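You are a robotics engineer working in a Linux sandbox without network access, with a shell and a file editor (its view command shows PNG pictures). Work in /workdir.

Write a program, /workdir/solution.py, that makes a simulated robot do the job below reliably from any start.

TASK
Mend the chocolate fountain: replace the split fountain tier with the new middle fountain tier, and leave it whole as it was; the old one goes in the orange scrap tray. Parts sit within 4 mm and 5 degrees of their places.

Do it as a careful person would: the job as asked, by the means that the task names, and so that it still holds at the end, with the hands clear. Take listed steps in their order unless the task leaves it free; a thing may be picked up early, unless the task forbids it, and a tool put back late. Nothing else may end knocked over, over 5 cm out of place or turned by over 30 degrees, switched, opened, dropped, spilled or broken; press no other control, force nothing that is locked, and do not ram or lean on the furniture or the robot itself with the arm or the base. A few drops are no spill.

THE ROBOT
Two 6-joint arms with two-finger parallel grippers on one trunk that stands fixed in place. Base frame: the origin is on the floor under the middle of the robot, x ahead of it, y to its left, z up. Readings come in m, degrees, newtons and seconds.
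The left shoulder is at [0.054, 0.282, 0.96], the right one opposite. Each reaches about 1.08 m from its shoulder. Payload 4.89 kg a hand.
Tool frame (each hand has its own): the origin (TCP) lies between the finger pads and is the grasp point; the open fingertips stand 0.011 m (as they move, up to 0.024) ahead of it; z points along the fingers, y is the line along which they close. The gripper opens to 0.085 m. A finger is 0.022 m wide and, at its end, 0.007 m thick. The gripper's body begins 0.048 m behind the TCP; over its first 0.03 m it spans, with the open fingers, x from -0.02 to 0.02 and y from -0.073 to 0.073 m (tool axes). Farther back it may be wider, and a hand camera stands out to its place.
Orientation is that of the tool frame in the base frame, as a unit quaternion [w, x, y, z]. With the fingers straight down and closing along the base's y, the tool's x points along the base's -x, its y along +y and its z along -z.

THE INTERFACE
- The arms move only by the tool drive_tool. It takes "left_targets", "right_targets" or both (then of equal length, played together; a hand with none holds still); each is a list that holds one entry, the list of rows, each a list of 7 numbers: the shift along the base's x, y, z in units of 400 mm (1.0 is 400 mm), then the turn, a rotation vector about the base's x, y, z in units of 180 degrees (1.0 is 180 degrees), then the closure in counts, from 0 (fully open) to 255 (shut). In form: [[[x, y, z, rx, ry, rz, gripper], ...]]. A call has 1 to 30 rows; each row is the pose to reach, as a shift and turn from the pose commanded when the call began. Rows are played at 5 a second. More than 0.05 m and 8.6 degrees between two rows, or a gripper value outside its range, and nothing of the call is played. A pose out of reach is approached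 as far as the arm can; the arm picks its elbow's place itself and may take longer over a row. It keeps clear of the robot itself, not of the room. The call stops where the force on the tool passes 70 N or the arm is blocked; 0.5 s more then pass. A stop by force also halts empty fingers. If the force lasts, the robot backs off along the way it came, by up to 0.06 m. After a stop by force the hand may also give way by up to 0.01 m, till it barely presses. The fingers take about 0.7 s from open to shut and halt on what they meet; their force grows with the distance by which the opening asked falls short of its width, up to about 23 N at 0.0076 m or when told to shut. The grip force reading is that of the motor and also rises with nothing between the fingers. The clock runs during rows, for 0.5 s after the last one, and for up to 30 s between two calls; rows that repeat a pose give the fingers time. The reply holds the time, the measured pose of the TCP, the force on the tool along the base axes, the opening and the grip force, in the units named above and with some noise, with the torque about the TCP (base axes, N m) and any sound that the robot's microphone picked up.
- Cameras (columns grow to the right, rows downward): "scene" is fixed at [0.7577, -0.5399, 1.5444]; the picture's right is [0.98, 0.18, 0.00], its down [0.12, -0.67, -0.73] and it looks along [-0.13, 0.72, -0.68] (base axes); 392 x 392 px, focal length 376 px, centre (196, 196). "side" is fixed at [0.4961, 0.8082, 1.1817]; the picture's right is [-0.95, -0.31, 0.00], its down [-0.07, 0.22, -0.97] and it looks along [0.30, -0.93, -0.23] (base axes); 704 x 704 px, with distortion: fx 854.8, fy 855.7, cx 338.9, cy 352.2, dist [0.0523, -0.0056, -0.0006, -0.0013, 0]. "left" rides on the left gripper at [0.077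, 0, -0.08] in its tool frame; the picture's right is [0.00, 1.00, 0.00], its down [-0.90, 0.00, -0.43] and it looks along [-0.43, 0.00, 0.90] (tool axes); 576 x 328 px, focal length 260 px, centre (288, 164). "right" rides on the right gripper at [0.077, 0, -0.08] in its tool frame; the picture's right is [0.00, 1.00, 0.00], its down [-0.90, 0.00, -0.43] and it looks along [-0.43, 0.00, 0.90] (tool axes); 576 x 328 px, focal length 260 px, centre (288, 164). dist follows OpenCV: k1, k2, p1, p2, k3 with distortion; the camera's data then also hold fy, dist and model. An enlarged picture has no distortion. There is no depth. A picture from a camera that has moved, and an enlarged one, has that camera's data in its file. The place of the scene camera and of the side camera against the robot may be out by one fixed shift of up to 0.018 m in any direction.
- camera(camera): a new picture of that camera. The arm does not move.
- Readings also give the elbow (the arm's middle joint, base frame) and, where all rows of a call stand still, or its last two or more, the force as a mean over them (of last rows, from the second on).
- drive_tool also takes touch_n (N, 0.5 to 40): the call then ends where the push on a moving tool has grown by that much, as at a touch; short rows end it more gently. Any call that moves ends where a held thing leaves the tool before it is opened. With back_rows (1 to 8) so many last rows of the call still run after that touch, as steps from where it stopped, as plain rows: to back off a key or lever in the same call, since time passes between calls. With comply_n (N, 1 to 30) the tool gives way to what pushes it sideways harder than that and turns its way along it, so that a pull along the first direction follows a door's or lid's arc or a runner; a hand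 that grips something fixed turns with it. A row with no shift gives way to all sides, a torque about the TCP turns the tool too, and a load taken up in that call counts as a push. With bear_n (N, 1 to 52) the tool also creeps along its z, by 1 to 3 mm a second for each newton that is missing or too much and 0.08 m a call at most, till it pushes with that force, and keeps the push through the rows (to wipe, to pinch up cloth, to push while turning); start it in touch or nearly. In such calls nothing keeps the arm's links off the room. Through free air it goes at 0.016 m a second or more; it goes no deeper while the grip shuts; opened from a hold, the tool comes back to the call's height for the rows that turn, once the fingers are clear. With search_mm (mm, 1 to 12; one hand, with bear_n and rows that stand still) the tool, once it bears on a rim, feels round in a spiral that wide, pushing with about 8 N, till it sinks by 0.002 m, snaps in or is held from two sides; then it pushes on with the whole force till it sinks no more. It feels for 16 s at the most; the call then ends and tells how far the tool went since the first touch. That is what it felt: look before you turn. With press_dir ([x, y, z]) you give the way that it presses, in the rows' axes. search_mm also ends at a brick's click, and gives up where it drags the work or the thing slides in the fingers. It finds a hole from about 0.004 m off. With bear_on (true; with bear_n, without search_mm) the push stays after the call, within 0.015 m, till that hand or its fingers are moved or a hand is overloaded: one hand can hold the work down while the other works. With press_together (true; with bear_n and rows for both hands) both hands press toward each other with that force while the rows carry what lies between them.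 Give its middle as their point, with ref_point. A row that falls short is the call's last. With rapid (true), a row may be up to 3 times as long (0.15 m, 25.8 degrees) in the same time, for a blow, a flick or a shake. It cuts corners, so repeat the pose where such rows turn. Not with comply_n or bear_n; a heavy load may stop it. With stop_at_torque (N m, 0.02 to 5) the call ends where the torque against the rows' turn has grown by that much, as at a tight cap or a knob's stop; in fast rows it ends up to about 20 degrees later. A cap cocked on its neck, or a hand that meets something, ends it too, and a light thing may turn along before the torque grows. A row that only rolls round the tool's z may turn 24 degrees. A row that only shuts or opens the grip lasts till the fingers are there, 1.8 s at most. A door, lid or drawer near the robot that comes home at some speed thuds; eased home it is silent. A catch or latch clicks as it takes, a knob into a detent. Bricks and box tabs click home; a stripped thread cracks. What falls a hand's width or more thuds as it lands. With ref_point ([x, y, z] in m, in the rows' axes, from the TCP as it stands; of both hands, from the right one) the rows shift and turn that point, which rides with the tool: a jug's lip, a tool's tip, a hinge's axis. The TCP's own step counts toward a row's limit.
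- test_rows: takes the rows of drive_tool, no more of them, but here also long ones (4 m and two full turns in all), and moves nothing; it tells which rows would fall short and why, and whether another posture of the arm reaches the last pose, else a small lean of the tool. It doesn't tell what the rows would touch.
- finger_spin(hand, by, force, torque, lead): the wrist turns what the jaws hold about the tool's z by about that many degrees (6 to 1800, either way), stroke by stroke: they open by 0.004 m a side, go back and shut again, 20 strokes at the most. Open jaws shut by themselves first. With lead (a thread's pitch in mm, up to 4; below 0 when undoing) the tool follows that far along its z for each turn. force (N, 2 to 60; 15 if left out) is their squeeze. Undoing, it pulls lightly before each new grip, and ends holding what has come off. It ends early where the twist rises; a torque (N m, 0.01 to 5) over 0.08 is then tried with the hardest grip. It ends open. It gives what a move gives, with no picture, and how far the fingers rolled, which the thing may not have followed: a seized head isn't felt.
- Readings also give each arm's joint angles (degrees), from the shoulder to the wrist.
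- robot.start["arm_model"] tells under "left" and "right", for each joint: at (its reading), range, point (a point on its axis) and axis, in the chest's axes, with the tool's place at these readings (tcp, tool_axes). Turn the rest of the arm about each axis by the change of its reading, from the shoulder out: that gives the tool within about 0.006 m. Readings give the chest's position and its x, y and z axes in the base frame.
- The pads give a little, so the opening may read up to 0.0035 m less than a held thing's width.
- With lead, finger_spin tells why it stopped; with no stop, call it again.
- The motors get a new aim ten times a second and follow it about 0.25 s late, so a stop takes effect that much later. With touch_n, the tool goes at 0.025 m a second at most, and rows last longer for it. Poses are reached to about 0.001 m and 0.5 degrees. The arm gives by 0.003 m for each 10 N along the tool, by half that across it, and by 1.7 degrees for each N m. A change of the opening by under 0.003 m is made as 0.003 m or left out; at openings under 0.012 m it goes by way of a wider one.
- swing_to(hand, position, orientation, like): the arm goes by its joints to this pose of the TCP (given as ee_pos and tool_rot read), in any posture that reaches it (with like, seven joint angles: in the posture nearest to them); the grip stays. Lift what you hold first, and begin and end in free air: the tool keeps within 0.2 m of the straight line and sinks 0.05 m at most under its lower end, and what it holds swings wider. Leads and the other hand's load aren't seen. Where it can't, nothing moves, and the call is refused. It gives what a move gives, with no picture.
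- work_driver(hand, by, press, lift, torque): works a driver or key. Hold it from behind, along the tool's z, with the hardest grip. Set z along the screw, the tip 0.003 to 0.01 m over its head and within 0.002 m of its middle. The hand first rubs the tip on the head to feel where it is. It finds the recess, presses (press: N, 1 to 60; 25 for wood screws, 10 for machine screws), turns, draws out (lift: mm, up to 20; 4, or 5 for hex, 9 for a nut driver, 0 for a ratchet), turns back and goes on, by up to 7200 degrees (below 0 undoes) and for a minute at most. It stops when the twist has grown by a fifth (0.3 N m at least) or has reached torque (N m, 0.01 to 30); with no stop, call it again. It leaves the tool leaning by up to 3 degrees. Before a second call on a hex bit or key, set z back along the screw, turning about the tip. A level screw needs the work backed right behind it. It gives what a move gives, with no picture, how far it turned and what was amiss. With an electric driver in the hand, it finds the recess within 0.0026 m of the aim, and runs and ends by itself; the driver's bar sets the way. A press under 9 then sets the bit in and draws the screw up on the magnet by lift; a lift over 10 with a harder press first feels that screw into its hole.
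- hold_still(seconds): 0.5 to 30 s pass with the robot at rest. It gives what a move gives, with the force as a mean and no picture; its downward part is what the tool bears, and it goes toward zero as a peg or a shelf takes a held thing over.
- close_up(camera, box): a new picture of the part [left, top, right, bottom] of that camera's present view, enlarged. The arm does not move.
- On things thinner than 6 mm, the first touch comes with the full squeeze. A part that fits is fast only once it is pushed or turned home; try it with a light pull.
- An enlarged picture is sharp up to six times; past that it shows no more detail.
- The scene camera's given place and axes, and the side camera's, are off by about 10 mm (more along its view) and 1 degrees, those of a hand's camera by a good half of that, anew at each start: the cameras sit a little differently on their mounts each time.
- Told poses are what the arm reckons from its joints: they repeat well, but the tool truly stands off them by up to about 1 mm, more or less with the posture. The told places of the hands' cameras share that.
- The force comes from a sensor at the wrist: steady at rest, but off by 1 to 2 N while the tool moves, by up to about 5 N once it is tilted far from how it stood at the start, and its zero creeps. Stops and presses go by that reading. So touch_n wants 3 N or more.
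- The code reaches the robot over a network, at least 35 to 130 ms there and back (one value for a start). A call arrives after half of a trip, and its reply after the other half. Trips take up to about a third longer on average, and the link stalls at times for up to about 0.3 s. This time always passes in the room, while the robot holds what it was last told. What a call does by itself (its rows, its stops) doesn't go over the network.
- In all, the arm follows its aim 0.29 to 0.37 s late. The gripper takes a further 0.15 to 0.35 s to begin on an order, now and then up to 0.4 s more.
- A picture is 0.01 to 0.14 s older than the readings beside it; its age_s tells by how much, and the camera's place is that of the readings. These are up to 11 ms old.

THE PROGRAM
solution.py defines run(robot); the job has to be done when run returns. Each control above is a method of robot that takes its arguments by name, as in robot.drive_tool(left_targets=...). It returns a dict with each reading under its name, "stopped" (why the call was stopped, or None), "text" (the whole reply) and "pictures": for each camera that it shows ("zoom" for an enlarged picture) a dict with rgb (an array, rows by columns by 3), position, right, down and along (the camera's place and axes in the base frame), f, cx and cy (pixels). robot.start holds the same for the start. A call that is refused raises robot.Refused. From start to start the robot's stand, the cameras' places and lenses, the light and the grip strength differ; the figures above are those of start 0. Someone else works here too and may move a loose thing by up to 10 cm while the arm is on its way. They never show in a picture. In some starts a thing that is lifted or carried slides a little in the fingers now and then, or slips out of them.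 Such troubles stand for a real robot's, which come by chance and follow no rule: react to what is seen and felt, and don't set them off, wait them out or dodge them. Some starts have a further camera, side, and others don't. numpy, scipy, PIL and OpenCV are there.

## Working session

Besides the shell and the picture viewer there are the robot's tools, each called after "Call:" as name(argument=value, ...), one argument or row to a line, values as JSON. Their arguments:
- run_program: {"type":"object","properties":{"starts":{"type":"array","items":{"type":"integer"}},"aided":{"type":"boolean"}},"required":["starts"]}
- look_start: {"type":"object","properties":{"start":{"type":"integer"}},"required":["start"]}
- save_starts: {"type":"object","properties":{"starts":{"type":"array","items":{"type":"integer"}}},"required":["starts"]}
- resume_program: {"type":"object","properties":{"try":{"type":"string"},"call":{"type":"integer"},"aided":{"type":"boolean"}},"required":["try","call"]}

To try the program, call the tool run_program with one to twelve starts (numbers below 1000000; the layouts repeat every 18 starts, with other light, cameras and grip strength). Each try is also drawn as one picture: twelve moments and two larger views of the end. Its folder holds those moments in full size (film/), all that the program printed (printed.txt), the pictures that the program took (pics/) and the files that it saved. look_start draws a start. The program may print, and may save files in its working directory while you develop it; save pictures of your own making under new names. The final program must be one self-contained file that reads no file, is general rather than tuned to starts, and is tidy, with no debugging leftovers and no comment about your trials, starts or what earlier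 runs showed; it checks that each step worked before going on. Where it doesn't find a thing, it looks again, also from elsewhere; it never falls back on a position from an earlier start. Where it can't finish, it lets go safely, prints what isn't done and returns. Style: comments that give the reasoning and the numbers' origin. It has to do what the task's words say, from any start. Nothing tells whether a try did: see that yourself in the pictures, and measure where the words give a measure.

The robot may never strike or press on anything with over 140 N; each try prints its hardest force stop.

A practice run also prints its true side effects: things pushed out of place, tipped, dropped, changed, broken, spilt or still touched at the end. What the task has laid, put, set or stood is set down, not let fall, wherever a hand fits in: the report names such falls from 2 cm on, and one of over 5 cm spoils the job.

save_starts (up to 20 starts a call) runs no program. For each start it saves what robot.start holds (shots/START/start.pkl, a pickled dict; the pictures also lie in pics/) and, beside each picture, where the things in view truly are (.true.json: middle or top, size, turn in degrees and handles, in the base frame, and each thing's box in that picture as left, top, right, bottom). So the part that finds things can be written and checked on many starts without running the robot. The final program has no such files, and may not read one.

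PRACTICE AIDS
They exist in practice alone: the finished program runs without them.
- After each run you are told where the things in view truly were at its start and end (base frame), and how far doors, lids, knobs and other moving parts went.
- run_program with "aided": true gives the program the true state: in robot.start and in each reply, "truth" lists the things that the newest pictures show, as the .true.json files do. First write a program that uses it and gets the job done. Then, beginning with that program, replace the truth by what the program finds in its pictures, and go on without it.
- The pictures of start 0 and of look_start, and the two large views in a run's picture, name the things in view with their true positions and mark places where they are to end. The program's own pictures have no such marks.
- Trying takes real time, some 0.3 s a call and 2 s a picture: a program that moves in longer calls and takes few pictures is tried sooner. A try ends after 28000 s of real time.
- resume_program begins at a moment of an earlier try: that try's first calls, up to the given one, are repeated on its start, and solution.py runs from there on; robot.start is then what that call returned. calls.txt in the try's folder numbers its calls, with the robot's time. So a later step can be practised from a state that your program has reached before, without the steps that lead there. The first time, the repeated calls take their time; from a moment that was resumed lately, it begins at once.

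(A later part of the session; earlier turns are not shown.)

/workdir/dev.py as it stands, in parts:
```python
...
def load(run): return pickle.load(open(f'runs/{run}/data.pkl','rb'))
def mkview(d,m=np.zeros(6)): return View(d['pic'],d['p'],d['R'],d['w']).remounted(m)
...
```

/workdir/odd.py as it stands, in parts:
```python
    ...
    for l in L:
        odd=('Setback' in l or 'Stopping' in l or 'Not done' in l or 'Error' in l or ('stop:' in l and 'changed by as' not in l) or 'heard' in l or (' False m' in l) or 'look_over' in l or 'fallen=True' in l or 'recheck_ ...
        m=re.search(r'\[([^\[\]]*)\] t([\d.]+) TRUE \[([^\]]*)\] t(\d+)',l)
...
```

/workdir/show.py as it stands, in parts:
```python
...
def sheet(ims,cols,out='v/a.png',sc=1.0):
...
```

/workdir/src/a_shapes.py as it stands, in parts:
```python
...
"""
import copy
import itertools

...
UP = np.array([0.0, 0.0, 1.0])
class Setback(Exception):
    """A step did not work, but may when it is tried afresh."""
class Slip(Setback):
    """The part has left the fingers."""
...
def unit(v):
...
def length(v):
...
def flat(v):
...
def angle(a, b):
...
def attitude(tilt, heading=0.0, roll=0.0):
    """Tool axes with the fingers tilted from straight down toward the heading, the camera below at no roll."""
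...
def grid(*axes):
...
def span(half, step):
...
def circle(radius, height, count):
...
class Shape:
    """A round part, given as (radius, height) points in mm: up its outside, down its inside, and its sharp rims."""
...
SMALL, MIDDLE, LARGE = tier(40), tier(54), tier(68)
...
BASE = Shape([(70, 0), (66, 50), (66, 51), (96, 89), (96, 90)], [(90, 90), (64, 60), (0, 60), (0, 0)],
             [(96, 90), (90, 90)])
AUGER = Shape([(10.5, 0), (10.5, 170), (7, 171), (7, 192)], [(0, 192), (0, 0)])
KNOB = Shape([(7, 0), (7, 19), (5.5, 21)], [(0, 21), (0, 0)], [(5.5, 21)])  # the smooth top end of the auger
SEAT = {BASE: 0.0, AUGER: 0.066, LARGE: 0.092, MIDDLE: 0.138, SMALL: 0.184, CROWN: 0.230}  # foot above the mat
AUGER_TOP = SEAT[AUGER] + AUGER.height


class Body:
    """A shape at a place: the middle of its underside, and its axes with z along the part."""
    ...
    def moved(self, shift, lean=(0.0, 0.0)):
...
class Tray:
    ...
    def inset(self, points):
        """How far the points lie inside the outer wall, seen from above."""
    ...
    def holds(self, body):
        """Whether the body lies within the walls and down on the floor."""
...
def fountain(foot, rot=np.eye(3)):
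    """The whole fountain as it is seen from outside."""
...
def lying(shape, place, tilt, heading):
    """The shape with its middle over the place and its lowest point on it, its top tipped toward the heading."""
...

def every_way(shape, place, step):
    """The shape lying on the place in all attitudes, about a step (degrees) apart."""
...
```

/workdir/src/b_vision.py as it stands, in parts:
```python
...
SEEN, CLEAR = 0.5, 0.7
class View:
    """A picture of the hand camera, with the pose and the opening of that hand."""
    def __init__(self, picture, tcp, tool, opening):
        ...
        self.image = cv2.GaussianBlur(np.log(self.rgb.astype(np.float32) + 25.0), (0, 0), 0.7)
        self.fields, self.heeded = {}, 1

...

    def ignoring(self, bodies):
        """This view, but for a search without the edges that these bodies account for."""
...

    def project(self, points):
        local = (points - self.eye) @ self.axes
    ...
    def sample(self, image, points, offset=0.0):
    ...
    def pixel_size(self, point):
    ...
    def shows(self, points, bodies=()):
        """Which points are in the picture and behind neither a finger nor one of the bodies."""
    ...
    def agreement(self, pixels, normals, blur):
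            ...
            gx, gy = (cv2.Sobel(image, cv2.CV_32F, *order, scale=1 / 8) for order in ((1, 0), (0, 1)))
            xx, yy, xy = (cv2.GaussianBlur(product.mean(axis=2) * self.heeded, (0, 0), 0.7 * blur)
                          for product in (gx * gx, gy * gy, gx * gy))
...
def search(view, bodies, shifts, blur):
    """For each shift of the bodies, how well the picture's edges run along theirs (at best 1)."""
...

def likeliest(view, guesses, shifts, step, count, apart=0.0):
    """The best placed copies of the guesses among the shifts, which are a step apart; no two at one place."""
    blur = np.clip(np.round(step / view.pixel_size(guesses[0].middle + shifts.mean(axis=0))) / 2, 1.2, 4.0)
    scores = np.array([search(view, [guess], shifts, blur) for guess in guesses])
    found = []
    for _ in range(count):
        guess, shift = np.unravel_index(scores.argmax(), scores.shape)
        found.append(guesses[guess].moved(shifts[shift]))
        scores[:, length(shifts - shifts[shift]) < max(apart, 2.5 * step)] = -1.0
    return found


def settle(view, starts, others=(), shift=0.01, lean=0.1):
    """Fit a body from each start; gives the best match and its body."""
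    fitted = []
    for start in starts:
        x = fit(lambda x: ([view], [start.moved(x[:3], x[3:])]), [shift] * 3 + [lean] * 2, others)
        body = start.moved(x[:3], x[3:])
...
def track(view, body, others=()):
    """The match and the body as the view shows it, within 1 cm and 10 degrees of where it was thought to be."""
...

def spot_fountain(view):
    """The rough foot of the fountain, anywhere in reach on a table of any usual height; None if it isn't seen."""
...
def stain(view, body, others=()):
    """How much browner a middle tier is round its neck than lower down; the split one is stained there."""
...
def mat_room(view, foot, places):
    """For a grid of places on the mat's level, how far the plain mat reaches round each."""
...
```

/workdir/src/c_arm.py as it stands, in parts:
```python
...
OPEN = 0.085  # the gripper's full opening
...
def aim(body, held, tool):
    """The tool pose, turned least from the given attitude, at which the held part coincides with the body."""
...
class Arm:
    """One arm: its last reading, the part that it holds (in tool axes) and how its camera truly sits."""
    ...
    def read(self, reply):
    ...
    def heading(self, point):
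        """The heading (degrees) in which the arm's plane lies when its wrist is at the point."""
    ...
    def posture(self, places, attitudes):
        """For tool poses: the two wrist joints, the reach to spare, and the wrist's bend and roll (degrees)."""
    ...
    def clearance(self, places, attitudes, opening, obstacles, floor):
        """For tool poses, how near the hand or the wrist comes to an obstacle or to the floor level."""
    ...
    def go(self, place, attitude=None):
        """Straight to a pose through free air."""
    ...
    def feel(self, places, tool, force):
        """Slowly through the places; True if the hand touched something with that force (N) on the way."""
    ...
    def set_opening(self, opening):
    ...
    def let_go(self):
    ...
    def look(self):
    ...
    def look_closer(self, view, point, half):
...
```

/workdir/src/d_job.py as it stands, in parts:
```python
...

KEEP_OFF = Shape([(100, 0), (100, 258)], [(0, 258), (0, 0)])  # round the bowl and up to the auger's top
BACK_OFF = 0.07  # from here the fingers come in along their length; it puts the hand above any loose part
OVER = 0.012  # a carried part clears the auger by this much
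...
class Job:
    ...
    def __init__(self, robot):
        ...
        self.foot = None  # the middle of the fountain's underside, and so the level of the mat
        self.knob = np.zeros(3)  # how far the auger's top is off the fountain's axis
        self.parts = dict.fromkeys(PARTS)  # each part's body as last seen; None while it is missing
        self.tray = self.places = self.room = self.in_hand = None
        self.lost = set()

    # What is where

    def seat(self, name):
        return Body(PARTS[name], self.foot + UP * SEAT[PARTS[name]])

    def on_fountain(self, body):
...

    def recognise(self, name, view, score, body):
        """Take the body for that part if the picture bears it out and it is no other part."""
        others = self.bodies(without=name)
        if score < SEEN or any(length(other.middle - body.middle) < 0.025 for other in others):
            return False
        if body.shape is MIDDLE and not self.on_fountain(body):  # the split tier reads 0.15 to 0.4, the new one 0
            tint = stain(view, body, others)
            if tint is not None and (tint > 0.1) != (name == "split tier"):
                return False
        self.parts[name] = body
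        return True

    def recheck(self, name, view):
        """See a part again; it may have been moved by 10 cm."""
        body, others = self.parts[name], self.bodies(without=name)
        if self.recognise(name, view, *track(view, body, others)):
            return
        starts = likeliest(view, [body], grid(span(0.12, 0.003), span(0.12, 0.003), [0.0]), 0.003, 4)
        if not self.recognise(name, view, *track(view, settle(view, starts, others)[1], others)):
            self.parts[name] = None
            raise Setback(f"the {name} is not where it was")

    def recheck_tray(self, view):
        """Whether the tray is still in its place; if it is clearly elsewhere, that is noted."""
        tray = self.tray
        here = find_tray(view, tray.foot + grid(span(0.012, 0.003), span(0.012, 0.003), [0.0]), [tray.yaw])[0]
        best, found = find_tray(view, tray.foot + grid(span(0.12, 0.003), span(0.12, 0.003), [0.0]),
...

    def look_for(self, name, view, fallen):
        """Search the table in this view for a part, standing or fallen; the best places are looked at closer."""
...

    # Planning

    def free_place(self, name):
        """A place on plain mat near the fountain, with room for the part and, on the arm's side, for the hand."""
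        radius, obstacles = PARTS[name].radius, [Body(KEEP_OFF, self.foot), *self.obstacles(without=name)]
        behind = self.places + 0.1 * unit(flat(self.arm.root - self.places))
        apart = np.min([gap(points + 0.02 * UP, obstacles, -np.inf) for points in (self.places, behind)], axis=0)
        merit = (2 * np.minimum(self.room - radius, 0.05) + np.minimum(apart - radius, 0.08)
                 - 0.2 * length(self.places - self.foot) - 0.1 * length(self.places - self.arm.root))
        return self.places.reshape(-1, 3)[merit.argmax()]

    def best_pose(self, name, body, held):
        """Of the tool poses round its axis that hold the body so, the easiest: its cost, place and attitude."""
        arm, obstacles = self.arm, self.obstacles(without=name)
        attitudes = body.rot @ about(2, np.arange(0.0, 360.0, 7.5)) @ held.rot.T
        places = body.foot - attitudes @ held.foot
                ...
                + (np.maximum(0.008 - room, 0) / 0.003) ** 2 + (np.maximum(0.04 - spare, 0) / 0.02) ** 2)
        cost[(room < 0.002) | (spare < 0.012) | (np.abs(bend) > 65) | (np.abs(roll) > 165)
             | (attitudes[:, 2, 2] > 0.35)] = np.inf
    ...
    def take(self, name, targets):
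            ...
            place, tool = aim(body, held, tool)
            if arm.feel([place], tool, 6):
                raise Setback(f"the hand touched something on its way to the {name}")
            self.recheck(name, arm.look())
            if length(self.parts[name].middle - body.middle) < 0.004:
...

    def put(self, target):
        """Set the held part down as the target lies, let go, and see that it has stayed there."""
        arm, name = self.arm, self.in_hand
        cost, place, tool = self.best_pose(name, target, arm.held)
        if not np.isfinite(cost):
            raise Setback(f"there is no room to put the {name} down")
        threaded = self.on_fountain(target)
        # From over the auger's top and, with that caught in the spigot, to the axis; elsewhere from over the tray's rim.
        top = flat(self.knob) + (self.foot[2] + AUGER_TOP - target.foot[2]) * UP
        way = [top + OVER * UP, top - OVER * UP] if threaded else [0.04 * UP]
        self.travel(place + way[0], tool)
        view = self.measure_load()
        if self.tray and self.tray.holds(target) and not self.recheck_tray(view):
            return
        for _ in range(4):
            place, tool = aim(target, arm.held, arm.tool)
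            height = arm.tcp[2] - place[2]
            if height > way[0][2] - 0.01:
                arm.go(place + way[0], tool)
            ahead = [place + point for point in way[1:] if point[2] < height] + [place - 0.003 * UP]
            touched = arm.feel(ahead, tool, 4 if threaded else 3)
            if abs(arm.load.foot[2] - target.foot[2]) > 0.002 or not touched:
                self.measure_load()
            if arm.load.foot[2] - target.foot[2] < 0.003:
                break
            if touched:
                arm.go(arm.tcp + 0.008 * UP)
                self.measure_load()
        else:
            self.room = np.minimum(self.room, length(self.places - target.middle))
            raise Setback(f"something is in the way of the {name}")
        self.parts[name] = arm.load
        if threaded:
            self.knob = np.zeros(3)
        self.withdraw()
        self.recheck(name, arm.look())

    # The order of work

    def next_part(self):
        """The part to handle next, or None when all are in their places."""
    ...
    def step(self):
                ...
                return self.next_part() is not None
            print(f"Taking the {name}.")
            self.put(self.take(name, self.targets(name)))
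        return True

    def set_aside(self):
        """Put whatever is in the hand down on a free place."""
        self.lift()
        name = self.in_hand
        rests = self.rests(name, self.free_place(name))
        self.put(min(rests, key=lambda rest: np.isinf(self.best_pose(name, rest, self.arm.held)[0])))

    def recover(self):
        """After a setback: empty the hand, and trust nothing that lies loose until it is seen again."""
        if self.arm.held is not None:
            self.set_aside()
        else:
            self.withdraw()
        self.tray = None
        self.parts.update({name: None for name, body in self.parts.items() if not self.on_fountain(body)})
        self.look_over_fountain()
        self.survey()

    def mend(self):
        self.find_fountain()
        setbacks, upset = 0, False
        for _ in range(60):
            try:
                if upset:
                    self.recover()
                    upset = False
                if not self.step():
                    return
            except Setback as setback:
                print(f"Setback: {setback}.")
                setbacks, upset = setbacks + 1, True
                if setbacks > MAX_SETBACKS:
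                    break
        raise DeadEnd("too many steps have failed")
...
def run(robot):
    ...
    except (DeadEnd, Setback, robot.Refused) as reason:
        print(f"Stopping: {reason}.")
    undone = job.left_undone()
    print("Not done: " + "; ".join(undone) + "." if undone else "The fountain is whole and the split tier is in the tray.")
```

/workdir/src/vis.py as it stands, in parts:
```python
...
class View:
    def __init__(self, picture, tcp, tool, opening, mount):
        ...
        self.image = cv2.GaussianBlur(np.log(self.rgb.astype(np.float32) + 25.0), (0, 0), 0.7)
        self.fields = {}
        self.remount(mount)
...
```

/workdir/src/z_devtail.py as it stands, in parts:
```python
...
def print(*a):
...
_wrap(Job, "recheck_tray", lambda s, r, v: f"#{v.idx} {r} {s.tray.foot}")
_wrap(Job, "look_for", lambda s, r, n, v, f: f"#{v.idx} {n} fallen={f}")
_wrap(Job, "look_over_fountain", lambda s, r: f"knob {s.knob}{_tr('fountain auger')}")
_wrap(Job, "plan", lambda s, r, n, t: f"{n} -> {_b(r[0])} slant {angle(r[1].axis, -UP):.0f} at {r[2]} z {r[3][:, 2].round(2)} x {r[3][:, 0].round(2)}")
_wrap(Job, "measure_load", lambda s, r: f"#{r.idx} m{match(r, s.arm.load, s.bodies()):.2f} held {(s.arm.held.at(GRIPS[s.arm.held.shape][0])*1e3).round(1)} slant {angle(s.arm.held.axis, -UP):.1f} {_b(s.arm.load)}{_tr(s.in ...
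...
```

```bash
cd /workdir && cat > t13.py <<'E'
from dev import *
import types
S=pickle.load(open('shots/0/start.pkl','rb'))
arm=Arm(types.SimpleNamespace(start=S),'left'); print(arm.root,arm.span,arm.links,arm.hand_length)
pic=S['pictures']['left']; v0=View(pic,arm.tcp,arm.tool,OPEN); cam=arm.tool.T@v0.axes
def view(p,R):
    v=copy.copy(v0); v.tcp,v.tool=p,R; v.eye=p+R@arm.eye; v.axes=R@cam; return v
G=grid(np.arange(-.18,.27,.025),np.arange(-.42,.56,.025),[0.]); G=G[length(G)>.11]
W=np.exp(-length(G)/.2)
def cover(st,F):
    a,s,t,d,sw=st; P=F+[a,s,0]; R=attitude(t,arm.heading(P)+sw); p=P-R@arm.eye-d*R@arm.gaze
    _,spare,bend,roll=arm.posture(p,R)
    if spare<.03 or abs(bend)>45 or abs(roll)>120 or arm.clearance(p,R,OPEN,[Body(KEEP_OFF,F)],F[2]+.06)<.04: return None
    v=view(p,R); pts=(F+G)[:,None]+np.vstack([circle(.035,.01,6),[[0,0,.05]]])
    return v.shows(pts.reshape(-1,3),fountain(F)[:3]).reshape(len(G),-1).mean(1)>.8
F=np.array([.84,.12,.749]); F2=np.array([.84,.22,.749])
C={}
for st in itertools.product((0,.1,.2),(-.3,-.2,-.1,0,.1,.2,.3),(0,10,20,30),(.4,.5,.6),(-60,-30,0,30,60)):
    c=cover(st,F)
    if c is not None:
        c2=cover(st,F2)
        if c2 is not None: C[st]=c&c2
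pickle.dump((G,W,C),open('cover.pkl','wb'))
seen=cover((0,0,12,.6,0),F); print(len(C),(W@seen)/W.sum())
for k in range(4):
    best=sorted(C,key=lambda s:-(W@(seen|C[s])))[:4]; print([(b,round(W@(seen|C[b])/W.sum(),3)) for b in best]); seen=seen|C[best[0]]
print(G[~seen][:,:2].T)
for st in ((0,.25,5,.42,0),(0,-.25,10,.42,0),(.15,.15,5,.5,0),(.15,-.15,15,.5,0)): c=cover(st,F); print(st,None if c is None else W@c/W.sum())
E
time python3 t13.py
```

```text
[0.0599 0.4199 0.9601] 0.8170423501402475 (np.float64(0.10001423148770809), np.float64(0.12693478000000002)) 0.24201889000000001
566 0.6974913918387664
[((0, 0.1, 0, 0.6, -60), np.float64(0.911)), ((0.1, 0, 10, 0.5, -60), np.float64(0.907)), ((0, 0.1, 10, 0.6, -60), np.float64(0.907)), ((0.2, 0.1, 10, 0.6, 0), np.float64(0.904))]
[((0, -0.2, 30, 0.4, 60), np.float64(0.982)), ((0.1, 0, 30, 0.4, 60), np.float64(0.982)), ((0.2, -0.3, 30, 0.5, 30), np.float64(0.981)), ((0.2, -0.2, 30, 0.4, 30), np.float64(0.981))]
[((0, 0.3, 30, 0.6, -60), np.float64(1.0)), ((0, 0.3, 20, 0.6, -60), np.float64(1.0)), ((0, 0.3, 10, 0.6, -60), np.float64(0.999)), ((0, 0.3, 30, 0.5, -60), np.float64(0.998))]
[((0, -0.3, 10, 0.4, 0), np.float64(1.0)), ((0, -0.3, 10, 0.4, 30), np.float64(1.0)), ((0, -0.3, 10, 0.5, -30), np.float64(1.0)), ((0, -0.3, 10, 0.5, 0), np.float64(1.0))]
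[]
(0, 0.25, 5, 0.42, 0) 0.43004263484003324
(0, -0.25, 10, 0.42, 0) 0.3315695579321264
(0.15, 0.15, 5, 0.5, 0) 0.5274094422021073
(0.15, -0.15, 15, 0.5, 0) 0.43883439479221875
real	0m13.992s
user	0m11.789s
sys	0m2.371s
```

```bash
cd /workdir && cat >> t13.py <<'E'
s0=cover((0,0,12,.6,0),F); K=list(C); M=np.array([C[k] for k in K])
R=[(W@(s0|M[i]|M[j])/W.sum(),K[i],K[j]) for i in range(len(K)) for j in range(i)]
R.sort(reverse=True); print(*R[:8],sep='\n')
print(*[r for r in R if abs(r[1][4])<=30 and abs(r[2][4])<=30][:5],sep='\n')
E
time python3 t13.py | tail -13
```

```text
(np.float64(0.9992756609766397), (0.2, -0.3, 30, 0.5, 30), (0, 0.3, 30, 0.6, -60))
(np.float64(0.9989371225254106), (0.2, -0.3, 30, 0.5, 30), (0, 0.3, 20, 0.6, -60))
(np.float64(0.9988575106265993), (0.1, 0.3, 30, 0.6, -60), (0, -0.1, 30, 0.5, 60))
(np.float64(0.9977842951065372), (0.2, -0.3, 30, 0.5, 30), (0, 0.3, 10, 0.6, -60))
(np.float64(0.9975966033881657), (0.1, 0.3, 20, 0.6, -60), (0, -0.1, 30, 0.5, 60))
(np.float64(0.996592756189688), (0.2, -0.2, 30, 0.5, 30), (0, 0.3, 30, 0.6, -60))
(np.float64(0.996592756189688), (0.2, -0.3, 30, 0.6, 30), (0, 0.3, 30, 0.6, -60))
(np.float64(0.996592756189688), (0, 0.3, 30, 0.6, -60), (0, -0.1, 30, 0.5, 60))
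(np.float64(0.9891791057437765), (0.2, -0.3, 30, 0.5, 30), (0.1, 0.3, 0, 0.5, 30))
(np.float64(0.9873360099925501), (0.2, 0.1, 30, 0.4, -30), (0.2, -0.3, 30, 0.5, 30))
(np.float64(0.9864236909360379), (0.2, -0.3, 30, 0.5, 30), (0.1, 0.3, 0, 0.5, 0))
(np.float64(0.986279007626934), (0.2, 0.1, 30, 0.5, -30), (0.2, -0.3, 30, 0.5, 30))
(np.float64(0.9859972240256508), (0.2, -0.3, 30, 0.5, 30), (0.1, 0.3, 0, 0.6, 0))
real	0m14.279s
user	0m12.299s
sys	0m2.176s
```

```bash
cd /workdir && cat >> t13.py <<'E'
def where(st):
    a,s,t,d,sw=st; P=F+[a,s,0]; R=attitude(t,arm.heading(P)+sw); p=P-R@arm.eye-d*R@arm.gaze
    return p-F,arm.posture(p,R)[0][0]-F
ok={k for k in K if all(-.33<q[1]<.45 for q in where(k))}
print('--')
for r in [r for r in R if r[1] in ok and r[2] in ok][:8]: print(r,*[q.round(2) for k in r[1:] for q in where(k)])
E
time python3 t13.py | tail -9
```

```text
--
(np.float64(0.9964377722702233), (0.1, 0, 30, 0.6, -60), (0, -0.1, 30, 0.4, 60)) [-0.03  0.37  0.31] [-0.16  0.44  0.52] [-0.17 -0.25  0.2 ] [-0.33 -0.26  0.4 ]
(np.float64(0.9955673474958453), (0.2, 0.1, 30, 0.5, -60), (0, -0.1, 30, 0.5, 60)) [0.07 0.37 0.25] [-0.08  0.44  0.46] [-0.23 -0.3   0.25] [-0.39 -0.31  0.46]
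(np.float64(0.9955673474958453), (0.2, 0.1, 30, 0.4, -60), (0, -0.1, 30, 0.5, 60)) [0.1 0.3 0.2] [-0.05  0.38  0.4 ] [-0.23 -0.3   0.25] [-0.39 -0.31  0.46]
(np.float64(0.9955673474958453), (0.2, 0, 30, 0.6, -60), (0, -0.1, 30, 0.5, 60)) [0.06 0.36 0.31] [-0.07  0.44  0.52] [-0.23 -0.3   0.25] [-0.39 -0.31  0.46]
(np.float64(0.9955673474958453), (0.1, 0.2, 20, 0.5, -60), (0, -0.1, 30, 0.5, 60)) [-0.04  0.42  0.3 ] [-0.17  0.44  0.52] [-0.23 -0.3   0.25] [-0.39 -0.31  0.46]
(np.float64(0.9955673474958453), (0.1, 0.1, 30, 0.5, -60), (0, -0.1, 30, 0.5, 60)) [-0.03  0.38  0.25] [-0.17  0.44  0.46] [-0.23 -0.3   0.25] [-0.39 -0.31  0.46]
(np.float64(0.9955673474958453), (0.1, 0.1, 30, 0.4, -60), (0, -0.1, 30, 0.5, 60)) [0.  0.3 0.2] [-0.14  0.38  0.4 ] [-0.23 -0.3   0.25] [-0.39 -0.31  0.46]
(np.float64(0.9955673474958453), (0.1, 0.1, 20, 0.4, -60), (0, -0.1, 30, 0.5, 60)) [0.02 0.27 0.23] [-0.11  0.32  0.45] [-0.23 -0.3   0.25] [-0.39 -0.31  0.46]
real	0m14.045s
user	0m12.050s
sys	0m2.196s
```

```bash
cd /workdir && python3 - <<'E'
from dev import *
ims=[]
for run in ('010_start6','010_start19'):
    D=load(run); I=[i for i,d in enumerate(D) if d['tag']!='zoom' and d['p'][2]>1.15 and i>10][:2]
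    a,b=[mkview(D[i],D[i]['m']) for i in I]
    print(I,a.project(np.array([.84,.2,.75]))-b.project(np.array([.84,.2,.75])),np.median(b.image-a.image,axis=(0,1)))
    k=np.ones((3,3),np.uint8); im=b.image-np.median(b.image-a.image,axis=(0,1))
    ex=np.maximum(im-cv2.dilate(a.image,k),cv2.erode(a.image,k)-im).max(2)
    ims+=[b.rgb,np.dstack([(ex>t)*255 for t in (.15,.1,.06)]).astype(np.uint8)]
sheet(ims,2)
E
```

```text
[11, 26] [0.051 0.696] [0.0345 0.034  0.0335]
[11, 30] [-2.6513 -0.9517] [-0.1078 -0.1084 -0.1092]
```

View /workdir/v/a.png

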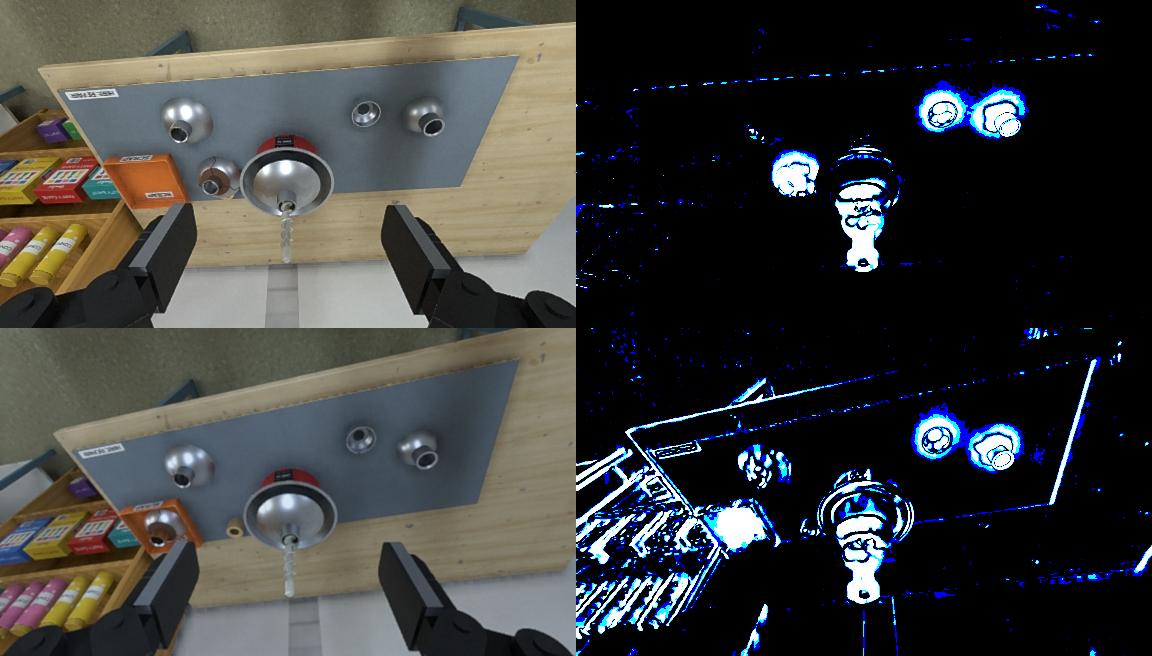

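```bash
cd /workdir && python3 - <<'E'
from dev import *
ims=[]
for run in ('010_start6','010_start19','010_start18','010_start20','010_start21','010_start22','010_start7','010_start8','010_start9','010_start10'):
    D=load(run); I=[i for i,d in enumerate(D) if d['tag']!='zoom' and d['p'][2]>1.15 and i>10][:2]
    if len(I)<2: continue
    a,b=[mkview(D[i],D[i]['m']) for i in I]
    print(I,a.tcp-b.tcp,np.degrees(Rotation.from_matrix(a.tool.T@b.tool).as_rotvec()))
    px=grid(np.arange(b.size[1]),np.arange(b.size[0]))[:,::-1].reshape(*b.size[::-1],2)
    rays=np.dstack([(px-b.centre)/b.f,np.ones(px.shape[:2])])@b.axes.T
    ref=cv2.remap(a.image,a.project(b.eye+.5*rays).astype(np.float32),None,cv2.INTER_LINEAR,borderMode=cv2.BORDER_REPLICATE)
    k=np.ones((3,3),np.uint8); im=b.image-np.median(b.image-ref,axis=(0,1))
    ex=np.maximum(im-cv2.dilate(ref,k),cv2.erode(ref,k)-im).max(2)
    ims+=[b.rgb,np.dstack([cv2.morphologyEx(((ex>t)*255).astype(np.uint8),cv2.MORPH_OPEN,k) for t in (.15,.1,.06)])]
sheet(ims,2)
E
```

```text
[11, 26] [ 0.0003 -0.0009  0.0003] [ 0.2184 -0.2494 -0.0186]
[11, 30] [0.0001 0.0006 0.0007] [0.5134 0.1722 0.3017]
[11, 34] [-0.0007 -0.0002  0.0002] [ 0.1247 -0.3574  0.2217]
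[11, 22] [ 0.0001 -0.0005 -0.0002] [-0.2386 -0.0898  0.0248]
```

View /workdir/v/a.png

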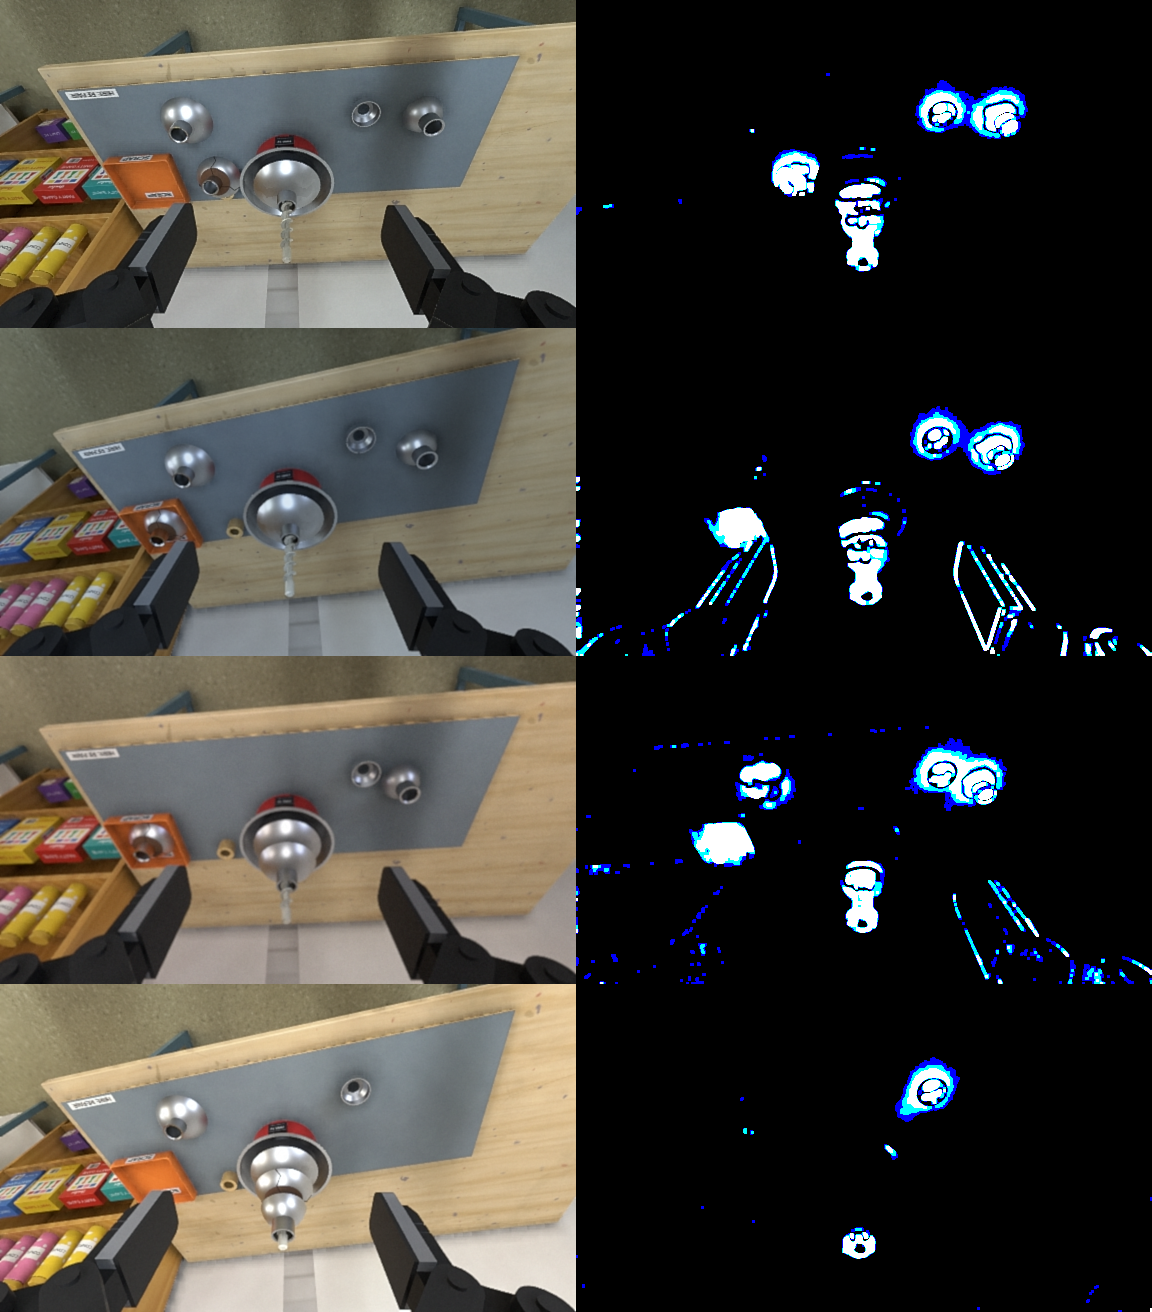

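```bash
cd /workdir && cp -r src src_v1 && rm -f src/vis.py src/shapes.py && python3 - <<'E'
import re
def sub(path,old,new):
    s=open(path).read(); assert s.count(old)==1,(path,old[:60],s.count(old)); open(path,'w').write(s.replace(old,new))
def between(path,a,b,new):
    s=open(path).read(); i=s.index(a); j=s.index(b,i) if b else len(s); open(path,'w').write(s[:i]+new+s[j:])
A,B,C,D='src/a_shapes.py','src/b_vision.py','src/c_arm.py','src/d_job.py'
sub(A,'KNOB = Shape([(7, 0), (7, 19), (5.5, 21)], [(0, 21), (0, 0)], [(5.5, 21)])  # the smooth top end of the auger\n','')
sub(A,'AUGER_TOP = SEAT[AUGER] + AUGER.height\n','AUGER_TOP = SEAT[AUGER] + AUGER.height\nKNOB = 0.021  # the length of the auger\'s thin top end, above its flights\n')
sub(A,'import copy\n','import contextlib\nimport copy\n')
between(A,'def every_way',None,'''def every_way(step):
    """Tilts and headings that cover all attitudes of a round part, about a step (degrees) apart."""
    return [(tilt, heading) for tilt in np.linspace(0, 180, round(180 / step) + 1)
            for heading in np.linspace(0, 360, int(360 / step * np.sin(np.radians(tilt))) + 1, endpoint=False)]

''')
between(B,'    def ignoring','    def project','''    def changes(self, earlier):
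        """The share of each pixel's neighbourhood that differs from an earlier view from nearly the same pose."""
        pixels = np.dstack(np.meshgrid(*map(np.arange, self.size)))
        rays = np.dstack([(pixels - self.centre) / self.f, np.ones(pixels.shape[:2])]) @ self.axes.T
        before = cv2.remap(earlier.image, earlier.project(self.eye + rays).astype(np.float32), None, cv2.INTER_LINEAR,
                           borderMode=cv2.BORDER_REPLICATE)
        now = self.image - np.median(self.image - before, axis=(0, 1))  # the exposure varies by some 10 %
        excess = np.maximum(now - cv2.dilate(before, None), cv2.erode(before, None) - now).max(axis=2)
        return cv2.blur((excess > 0.1).astype(np.float32), (13, 13))  # the grain stays under 0.06

''')
sub(B,'self.fields, self.heeded = {}, 1','self.fields = {}')
sub(B,'product.mean(axis=2) * self.heeded','product.mean(axis=2)')
between(B,'def likeliest','def settle','''def likeliest(view, guesses, shifts, step, count, apart=0.0):
    """The best placed copies of the guesses among the shifts, which are a step apart.

    They differ in place or in attitude; if apart is given, their places are at least that far from each other.
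    """
    blur = np.clip(np.round(step / view.pixel_size(guesses[0].middle + shifts.mean(axis=0))) / 2, 1.2, 4.0)
    scores = np.array([search(view, [guess], shifts, blur) for guess in guesses])
    found = []
    for _ in range(count):
        guess, shift = np.unravel_index(scores.argmax(), scores.shape)
        found.append(guesses[guess].moved(shifts[shift]))
        alike = [apart > 0 or angle(other.axis, found[-1].axis) < 25 for other in guesses]
        scores[np.ix_(alike, length(shifts - shifts[shift]) < max(apart, 2.5 * step))] = -1.0
    return found


''')
sub(B,'def spot_fountain','''def locate(view, body, others=()):
    """As track, but within 3 cm of where the body was thought to be, and in any attitude."""
    score, best = track(view, body, others)
    if score >= CLEAR and angle(best.axis, UP) < 3:
        return score, best
    turned = [lying(body.shape, np.zeros(3), *way) for way in every_way(15)]
    near = grid(span(0.03, 0.003), span(0.03, 0.003), span(0.02, 0.02)) @ view.axes.T
    starts = likeliest(view, [guess.moved(body.middle - guess.middle) for guess in turned], near, 0.004, 8)
    return track(view, settle(view, [best, *starts], others)[1], others)


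def spot_fountain''')

sub(D,'KEEP_OFF = Shape','''# From where the table is searched: the point looked at (ahead, and to the arm's side, of the fountain), the hand's
# tilt, its distance and its swing.  The first shows the whole mat, the others what the fountain and fingers hide.
STATIONS = ((0.0, 0.0, 12, 0.6, 0), (0.0, -0.1, 30, 0.5, 60), (0.1, 0.1, 30, 0.5, -60))

KEEP_OFF = Shape''')
between(D,'        self.knob = np.zeros(3)  #','    # What is where','''        self.parts = dict.fromkeys(PARTS)  # each part's body as last seen; None while it is missing
        self.tray = self.in_hand = None
        self.places = self.room = None  # a grid on the mat, and how far plain mat reaches round each place
        self.first_views = {}  # from each station, before anything was moved
        self.lost = set()  # the parts that no station showed
        self.blocked = []  # tool poses on the way to which the empty hand has touched something
        self.askew = False  # whether the auger may have been knocked

''')
between(D,'    def recognise','    def recheck_tray','''    def recognise(self, name, view, score, body):
        """Take the body for that part if the picture bears it out and it is no other part."""
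        others = self.bodies(without=name)
        if score < SEEN or any(length(other.middle - body.middle) < 0.025 for other in others):
            return False
        if body.shape is MIDDLE and not any(other.shape is MIDDLE for other in others):
            tint = stain(view, body, others)  # the split tier reads 0.15 to 0.4, the new one 0
            if tint is not None and (tint > 0.1) != (name == "split tier"):
                return False
        self.parts[name] = body
        return True

    def recheck(self, name, view):
        """See a part again; it may have toppled, or have been moved by 10 cm."""
        body, others = self.parts[name], self.bodies(without=name)
        score, seen = track(view, body, others)
        if score < SEEN:
            starts = likeliest(view, [body], grid(span(0.12, 0.003), span(0.12, 0.003), [0.0]), 0.003, 4)
            score, seen = track(view, settle(view, starts, others)[1], others)
        if score < SEEN:
            score, seen = locate(view, body, others)
        if not self.recognise(name, view, score, seen):
            self.parts[name] = None
            raise Setback(f"the {name} is not where it was")

''')
between(D,'    def look_for(self','    # Planning','''    def open_places(self, view):
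        """Where a part may rest and this view would show it: on the table in reach, or in the bowl."""
        places = self.foot + grid(span(0.36, 0.004), span(0.6, 0.004), [0.0])
        places[length(places - self.foot) < BASE.radius] += 0.08 * UP
        for body in self.bodies()[2:]:
            places = places[length(flat(places - body.middle)) > body.shape.radius]
        return places[view.shows(places + 0.025 * UP)]

    def look_for_standing(self, name, view):
        """Search the view for a part that stands on the mat; the best places are looked at closer."""
        others, places = self.bodies(), self.open_places(view)
        for start in likeliest(view, [Body(PARTS[name], np.zeros(3))], places, 0.004, 3, apart=0.05):
            if settle(view, [start], others, shift=0.004)[0] > 0.3:
                close = self.arm.look_closer(view, start.middle, 0.08)
                score, body = track(close, start, others)
                if angle(body.axis, UP) < 3 and self.recognise(name, close, score, body):
                    return

    def look_for_fallen(self, name, view, earlier):
        """Search for a part in any attitude, wherever the view differs from the earlier one."""
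        others, places = self.bodies(), self.open_places(view)
        places = places[view.sample(view.changes(earlier), places + 0.025 * UP) > 0.4]
        if len(places) == 0:
            return
        guesses = [lying(PARTS[name], np.zeros(3), *way) for way in every_way(20)]
        found = []
        for start in likeliest(view, guesses, places, 0.004, 3, apart=0.05):
            close = self.arm.look_closer(view, start.middle, 0.09)
            found.append((close, *locate(close, start, others)))
        any(self.recognise(name, *find) for find in sorted(found, key=lambda find: -find[1]))

    def look_over_fountain(self):
        """See whether a missing part is on the auger."""
        point = self.foot + 0.2 * UP
        for name in self.missing():
            view = self.arm.look_closer(self.watch(point, 25, 0.26), point, 0.1)
            seat, others = self.seat(name), self.bodies()
            shifts = grid(span(0.02, 0.002), span(0.02, 0.002), np.arange(0.138 - SEAT[seat.shape], 0.14, 0.002))
            score, body = track(view, settle(view, likeliest(view, [seat], shifts, 0.002, 3), others)[1], others)
            if self.on_fountain(body):
                self.recognise(name, view, score, body)

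    def missing(self):
        return [name for name, body in self.parts.items() if body is None and name not in self.lost]

    def survey(self):
        """Find the tray and every missing part, going on to further stations as long as one is unseen."""
        side = np.sign(self.arm.root[1])
        for ahead, aside, tilt, distance, swing in STATIONS:
            view = self.watch(self.foot + [ahead, side * aside, 0.0], tilt, distance, side * swing)
            earlier = self.first_views.setdefault(swing, view)
            if self.room is None:
                self.places = (self.foot + grid(span(0.25, 0.005), span(0.5, 0.005), [0.0])).reshape(101, -1, 3)
                self.room = mat_room(view, self.foot, self.places)
            if self.tray is None:
                self.look_for_tray(view)
            for name in self.missing():
                self.look_for_standing(name, view)
            for name in self.missing():
                self.look_for_fallen(name, view, earlier)
            if self.tray and not self.missing() and len(self.first_views) == len(STATIONS):
                return
        self.lost.update(self.missing())

''')
between(D,'    def free_place','    def best_pose','''    def free_place(self, name):
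        """A place on plain mat near the fountain, with room for the part and, on the arm's side, for the hand."""
        both = np.array([self.places, self.places + 0.1 * unit(flat(self.arm.root - self.places))])
        gaps = [length(flat(both - body.middle)) - body.shape.radius for body in self.bodies(without=name)]
        gaps += [-self.tray.inset(both)] if self.tray else []
        beside, behind = np.min(gaps, axis=0) - PARTS[name].radius
        room = np.minimum(self.room - PARTS[name].radius, beside)
        # The first 2 cm of room outweigh all else; then more room, up to 5 cm, counts for more than a short way.
        merit = (50 * np.minimum(room, 0.02) + 2 * np.minimum(room, 0.05) + np.minimum(behind, 0.06)
                 - 0.2 * length(self.places - self.foot) - 0.1 * length(self.places - self.arm.root))
        return self.places.reshape(-1, 3)[merit.argmax()]

''')
sub(D,'''        cost[(room < 0.002)''','''        for place, tool in self.blocked:
            cost[(length(places - place) < 0.02) & (angle(attitudes[:, :, 2], tool[:, 2]) < 20)] += 10
        cost[(room < 0.002)''')
sub(D,'''            if arm.feel([place], tool, 6):
''','''            if arm.feel([place], tool, 6):
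                self.blocked.append((place, tool))
''')
between(D,'    def put(self','    # The order of work','''    def put(self, target):
        """Set the held part down as the target lies, let go, and see that it has stayed there."""
        arm, name = self.arm, self.in_hand
        cost, place, tool = self.best_pose(name, target, arm.held)
        if not np.isfinite(cost):
            raise Setback(f"there is no room to put the {name} down")
        # It goes down from over the auger's top, or elsewhere from higher than the tray's rim.
        over = UP * (self.foot[2] + AUGER_TOP + OVER - target.foot[2] if self.on_fountain(target) else 0.04)
        self.travel(place + over, tool)
        view = self.measure_load()
        if self.tray and self.tray.holds(target) and not self.recheck_tray(view):
            return
        place, tool = aim(target, arm.held, arm.tool)
        arm.go(place + over, tool)
        if not self.lower(target):
            self.room = np.minimum(self.room, length(self.places - target.middle))
            raise Setback(f"something is in the way of the {name}")
        self.parts[name] = arm.load
        self.withdraw()
        self.recheck(name, arm.look())

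    def lower(self, target):
        """Lower the held part by feel; whether it has come all the way down."""
        arm, threaded = self.arm, self.on_fountain(target)
        for _ in range(3):
            place, tool = aim(target, arm.held, arm.tool)
            touched = arm.feel([place - 0.003 * UP], tool, 4 if threaded else 3)
            if abs(arm.load.foot[2] - target.foot[2]) > 0.002 or not touched:
                self.measure_load()
            if arm.load.foot[2] - target.foot[2] < 0.003:
                return True
            arm.go(arm.tcp + 0.008 * UP)
            if touched and not threaded:
                break
            self.measure_load()
            place, tool = aim(target, arm.held, arm.tool)
            arm.go(flat(place) + arm.tcp * UP, tool)
            if threaded and arm.load.foot[2] > self.foot[2] + AUGER_TOP - KNOB:
                # The auger's top has 5 mm of play in the bore, so a circle nearly as wide leaves it in the middle.
                arm.feel([*(arm.tcp + np.tile(circle(0.0045, 0.0, 8), (2, 1))), arm.tcp], tool, 8)
        return False

    def right_auger(self):
        """Stand the auger upright, by closing the fingers round its top crosswise; a knock leaves it leaning."""
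        arm, top = self.arm, self.foot + AUGER_TOP * UP
        for swing in (45, -45, 45):
            tool = attitude(30, arm.heading(top) + swing)
            self.travel(top - 0.012 * tool[:, 2], tool)  # the tips reach 16 mm down, and stay above the flights
            arm.set_opening(0.015)
            arm.let_go()
        self.withdraw()
        self.askew = False

''')
sub(D,'''            print(f"Taking the {name}.")
            self.put(self.take(name, self.targets(name)))
''','''            print(f"Taking the {name}.")
            if self.askew and self.on_fountain(self.targets(name)[0]) and not self.on_fountain(self.parts[name]):
                self.right_auger()
            self.put(self.take(name, self.targets(name)))
''')
between(D,'    def set_aside','    def mend','''    def set_aside(self):
        """Put whatever is in the hand down on a free place; if it can't be turned, then as it is held."""
        self.lift()
        name, axis = self.in_hand, self.arm.load.axis
        place = self.free_place(name)
        rests = self.rests(name, place)
        rests.append(lying(PARTS[name], place, angle(axis, UP), np.degrees(np.arctan2(axis[1], axis[0]))))
        self.put(min(rests, key=lambda rest: np.isinf(self.best_pose(name, rest, self.arm.held)[0])))

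    def recover(self):
        """After a setback: empty the hand, and trust nothing that lies loose until it is seen again."""
        if self.arm.held is not None:
            self.set_aside()
        else:
            self.withdraw()
        self.look_over_fountain()
        self.parts.update({name: None for name, body in self.parts.items() if not self.on_fountain(body)})
        self.tray, self.lost, self.askew = None, set(), True
        self.survey()

    def stand_down(self):
        """Leave the hand empty and clear: a part that can't be set aside is lowered until something bears it."""
        arm = self.arm
        with contextlib.suppress(Setback):
            if arm.held is not None:
                self.set_aside()
        with contextlib.suppress(Setback):
            if arm.held is not None:
                arm.feel([flat(arm.tcp) + self.foot * UP], arm.tool, 3)
        with contextlib.suppress(Setback):
            self.withdraw()

''')
sub(D,'''        print(f"Stopping: {reason}.")
''','''        print(f"Stopping: {reason}.")
        job.stand_down()
''')
Z='src/z_devtail.py'
between(Z,'_wrap(Job, "look_for", ','_wrap(Job, "plan"','''_wrap(Job, "look_for_standing", lambda s, r, n, v: f"#{v.idx} {n}")
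_wrap(Job, "look_for_fallen", lambda s, r, n, v, e: f"#{v.idx} (#{e.idx}) {n}")
_wrap(Job, "look_over_fountain", lambda s, r: f"auger{_tr('fountain auger')}")
_wrap(Job, "right_auger", lambda s, r: f"auger{_tr('fountain auger')}")
''')
E
cat > src/y_drop.py <<'E'


# ======== DEV ONLY: lets go at random moments of a carry, to practise recovery ========
import zlib as _zlib
_DROP = dict(rng=None, left=0, n=0)
_DROPS, _GAP = 3, 70
_play = Arm.play
def _dropping(self, places, attitudes, **options):
    if _DROP["rng"] is None:
        _DROP["rng"] = np.random.default_rng(_zlib.crc32(self.robot.start["pictures"]["left"]["rgb"].tobytes()))
        _DROP["left"] = int(_DROP["rng"].uniform(1, 2.5 * _GAP))
    if self.held is None or _DROP["n"] >= _DROPS or "touch_n" in options:
        return _play(self, places, attitudes, **options)
    if _DROP["left"] > len(places):
        _DROP["left"] -= len(places)
        return _play(self, places, attitudes, **options)
    k = _DROP["left"]; _DROP["n"] += 1; _DROP["left"] = int(_DROP["rng"].uniform(1, _GAP))
    if k > 12:
        _play(self, places[:k - 6], attitudes[:k - 6]); places, attitudes, k = places[k - 6:], attitudes[k - 6:], 6
    rows = np.c_[(places[:k + 1] - self.tcp) / 0.4, Rotation.from_matrix(attitudes[:k + 1] @ self.tool.T).as_rotvec() / np.pi, np.full(len(places[:k + 1]), self.closure)]
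    rows[max(k - 2, 0):, 6] = 255 * (1 - (self.width + 0.012) / OPEN)
    self.held = None
    self.read(self.robot.drive_tool(**{self.side + "_targets": [rows.tolist() + rows[-1:].tolist() * 2]}))
    _log("## DROP at", self.tcp)
    raise Slip("dropped on purpose")
Arm.play = _dropping
E
sed -i "s/or 'fallen=True' in l/or 'look_for_fallen' in l or 'DROP' in l or 'right_auger' in l/" odd.py
./build.sh src/y_drop.py src/z_devtail.py; awk 'length>120{print FILENAME": "FNR}' src/[a-e]*.py
```

```text
1270 solution.py
src/b_vision.py: 217
src/d_job.py: 279
src/d_job.py: 519
```

Call:
run_program(
  starts=[23,24,25],
  aided=true,
)

```text
start 23: the program ran to its end; ended at 232 s after 176 calls; force stops 0; side effects: none; picture: runs/011_start23/film.png
truly, at the start (base frame, m): large fountain tier middle [0.84, 0.17, 0.868], turned -90.0 degrees; middle fountain tier middle [0.725, -0.03, 0.776], turned -90.0 degrees; small fountain tier middle [0.84, 0.17, 0.96], turned -90.0 degrees; fountain auger middle [0.84, 0.17, 0.911], turned -90.0 degrees; fountain crown middle [0.84, 0.17, 0.995], turned -90.0 degrees; split fountain tier middle [0.84, 0.17, 0.914], turned -90.0 degrees; orange scrap tray top [0.875, -0.165, 0.753], turned -90.0 degrees
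truly, at the end (base frame, m): large fountain tier middle [0.84, 0.17, 0.868], turned -90.0 degrees; middle fountain tier middle [0.84, 0.17, 0.914], turned -76.0 degrees; small fountain tier middle [0.84, 0.17, 0.96], turned -90.0 degrees; fountain auger middle [0.84, 0.17, 0.911], turned -90.0 degrees; fountain crown middle [0.742, 0.252, 0.765], turned -96.0 degrees; split fountain tier middle [0.876, -0.163, 0.78], turned -110.0 degrees; orange scrap tray top [0.875, -0.165, 0.753], turned -90.0 degrees
Setback: dropped on purpose.
Setback: there is no room to take the crown.
Setback: there is no room to take the crown.
Setback: there is no room to take the crown.
Setback: there is no room to take the crown.
Setback: there is no room to take the crown.
Setback: there is no room to take the crown.
Setback: there is no room to take the crown.
Setback: there is no room to take the crown.
Setback: there is no room to take the crown.
Setback: there is no room to take the crown.
Setback: there is no room to take the crown.
Setback: there is no room to take the crown.
Stopping: too many steps have failed.
Not done: the crown is not on its seat.
t 232.1 pics 76

start 24: the program ran to its end; ended at 219 s after 146 calls; force stops 0; side effects: none; picture: runs/011_start24/film.png
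truly, at the start (base frame, m): large fountain tier middle [0.84, 0.22, 0.868], turned -90.0 degrees; middle fountain tier middle [0.725, 0.02, 0.776], turned -90.0 degrees; small fountain tier middle [0.84, 0.22, 0.96], turned -90.0 degrees; fountain auger middle [0.84, 0.22, 0.911], turned -90.0 degrees; fountain crown middle [0.84, 0.22, 0.995], turned -90.0 degrees; split fountain tier middle [0.84, 0.22, 0.914], turned -90.0 degrees; orange scrap tray top [0.875, -0.115, 0.753], turned -90.0 degrees
truly, at the end (base frame, m): large fountain tier middle [0.84, 0.22, 0.868], turned -90.0 degrees; middle fountain tier middle [0.84, 0.22, 0.914], turned -76.0 degrees; small fountain tier middle [0.84, 0.22, 0.96], turned -90.0 degrees; fountain auger middle [0.84, 0.22, 0.911], turned -90.0 degrees; fountain crown middle [0.839, 0.22, 0.995], turned -92.0 degrees; split fountain tier middle [0.874, -0.117, 0.78], turned -131.0 degrees; orange scrap tray top [0.875, -0.115, 0.753], turned -90.0 degrees; chocolate fountain base middle [0.84, 0.22, 0.799], turned -90.0 degrees; fountain kit board middle [0.8, 0.22, 0.759], turned -90.0 degrees
Setback: dropped on purpose.
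The fountain is whole and the split tier is in the tray.
t 219.4 pics 59

start 25: the program ran to its end; ended at 690 s after 392 calls; force stops 0; side effects: none; picture: runs/011_start25/film.png
truly, at the start (base frame, m): large fountain tier middle [0.84, 0.12, 0.868], turned -90.0 degrees; middle fountain tier middle [0.725, -0.08, 0.776], turned -90.0 degrees; small fountain tier middle [0.84, 0.12, 0.96], turned -90.0 degrees; fountain auger middle [0.84, 0.12, 0.911], turned -90.0 degrees; fountain crown middle [0.84, 0.12, 0.995], turned -90.0 degrees; split fountain tier middle [0.84, 0.12, 0.914], turned -90.0 degrees; orange scrap tray top [0.875, -0.215, 0.753], turned -90.0 degrees
truly, at the end (base frame, m): large fountain tier middle [0.84, 0.12, 0.868], turned -90.0 degrees; middle fountain tier middle [0.841, 0.12, 0.914], turned -75.0 degrees; small fountain tier middle [0.84, 0.12, 0.96], turned -88.0 degrees; fountain auger middle [0.841, 0.12, 0.911], turned -96.0 degrees; fountain crown middle [0.828, 0.226, 0.765], turned -101.0 degrees; split fountain tier middle [0.877, -0.216, 0.78], turned -111.0 degrees; orange scrap tray top [0.875, -0.215, 0.753], turned -90.0 degrees; chocolate fountain base middle [0.84, 0.12, 0.799], turned -90.0 degrees; fountain kit board middle [0.8, 0.12, 0.759], turned -90.0 degrees
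Setback: dropped on purpose.
Setback: there is no room to take the crown.
Setback: there is no room to take the crown.
Setback: there is no room to take the crown.
Setback: there is no room to take the crown.
Setback: there is no room to take the crown.
Setback: there is no room to take the crown.
Setback: there is no room to take the crown.
Setback: there is no room to take the crown.
Setback: there is no room to take the crown.
Setback: there is no room to take the crown.
Setback: there is no room to take the crown.
Setback: there is no room to take the crown.
Stopping: too many steps have failed.
Not done: the crown is not on its seat.
t 690.4 pics 112
```

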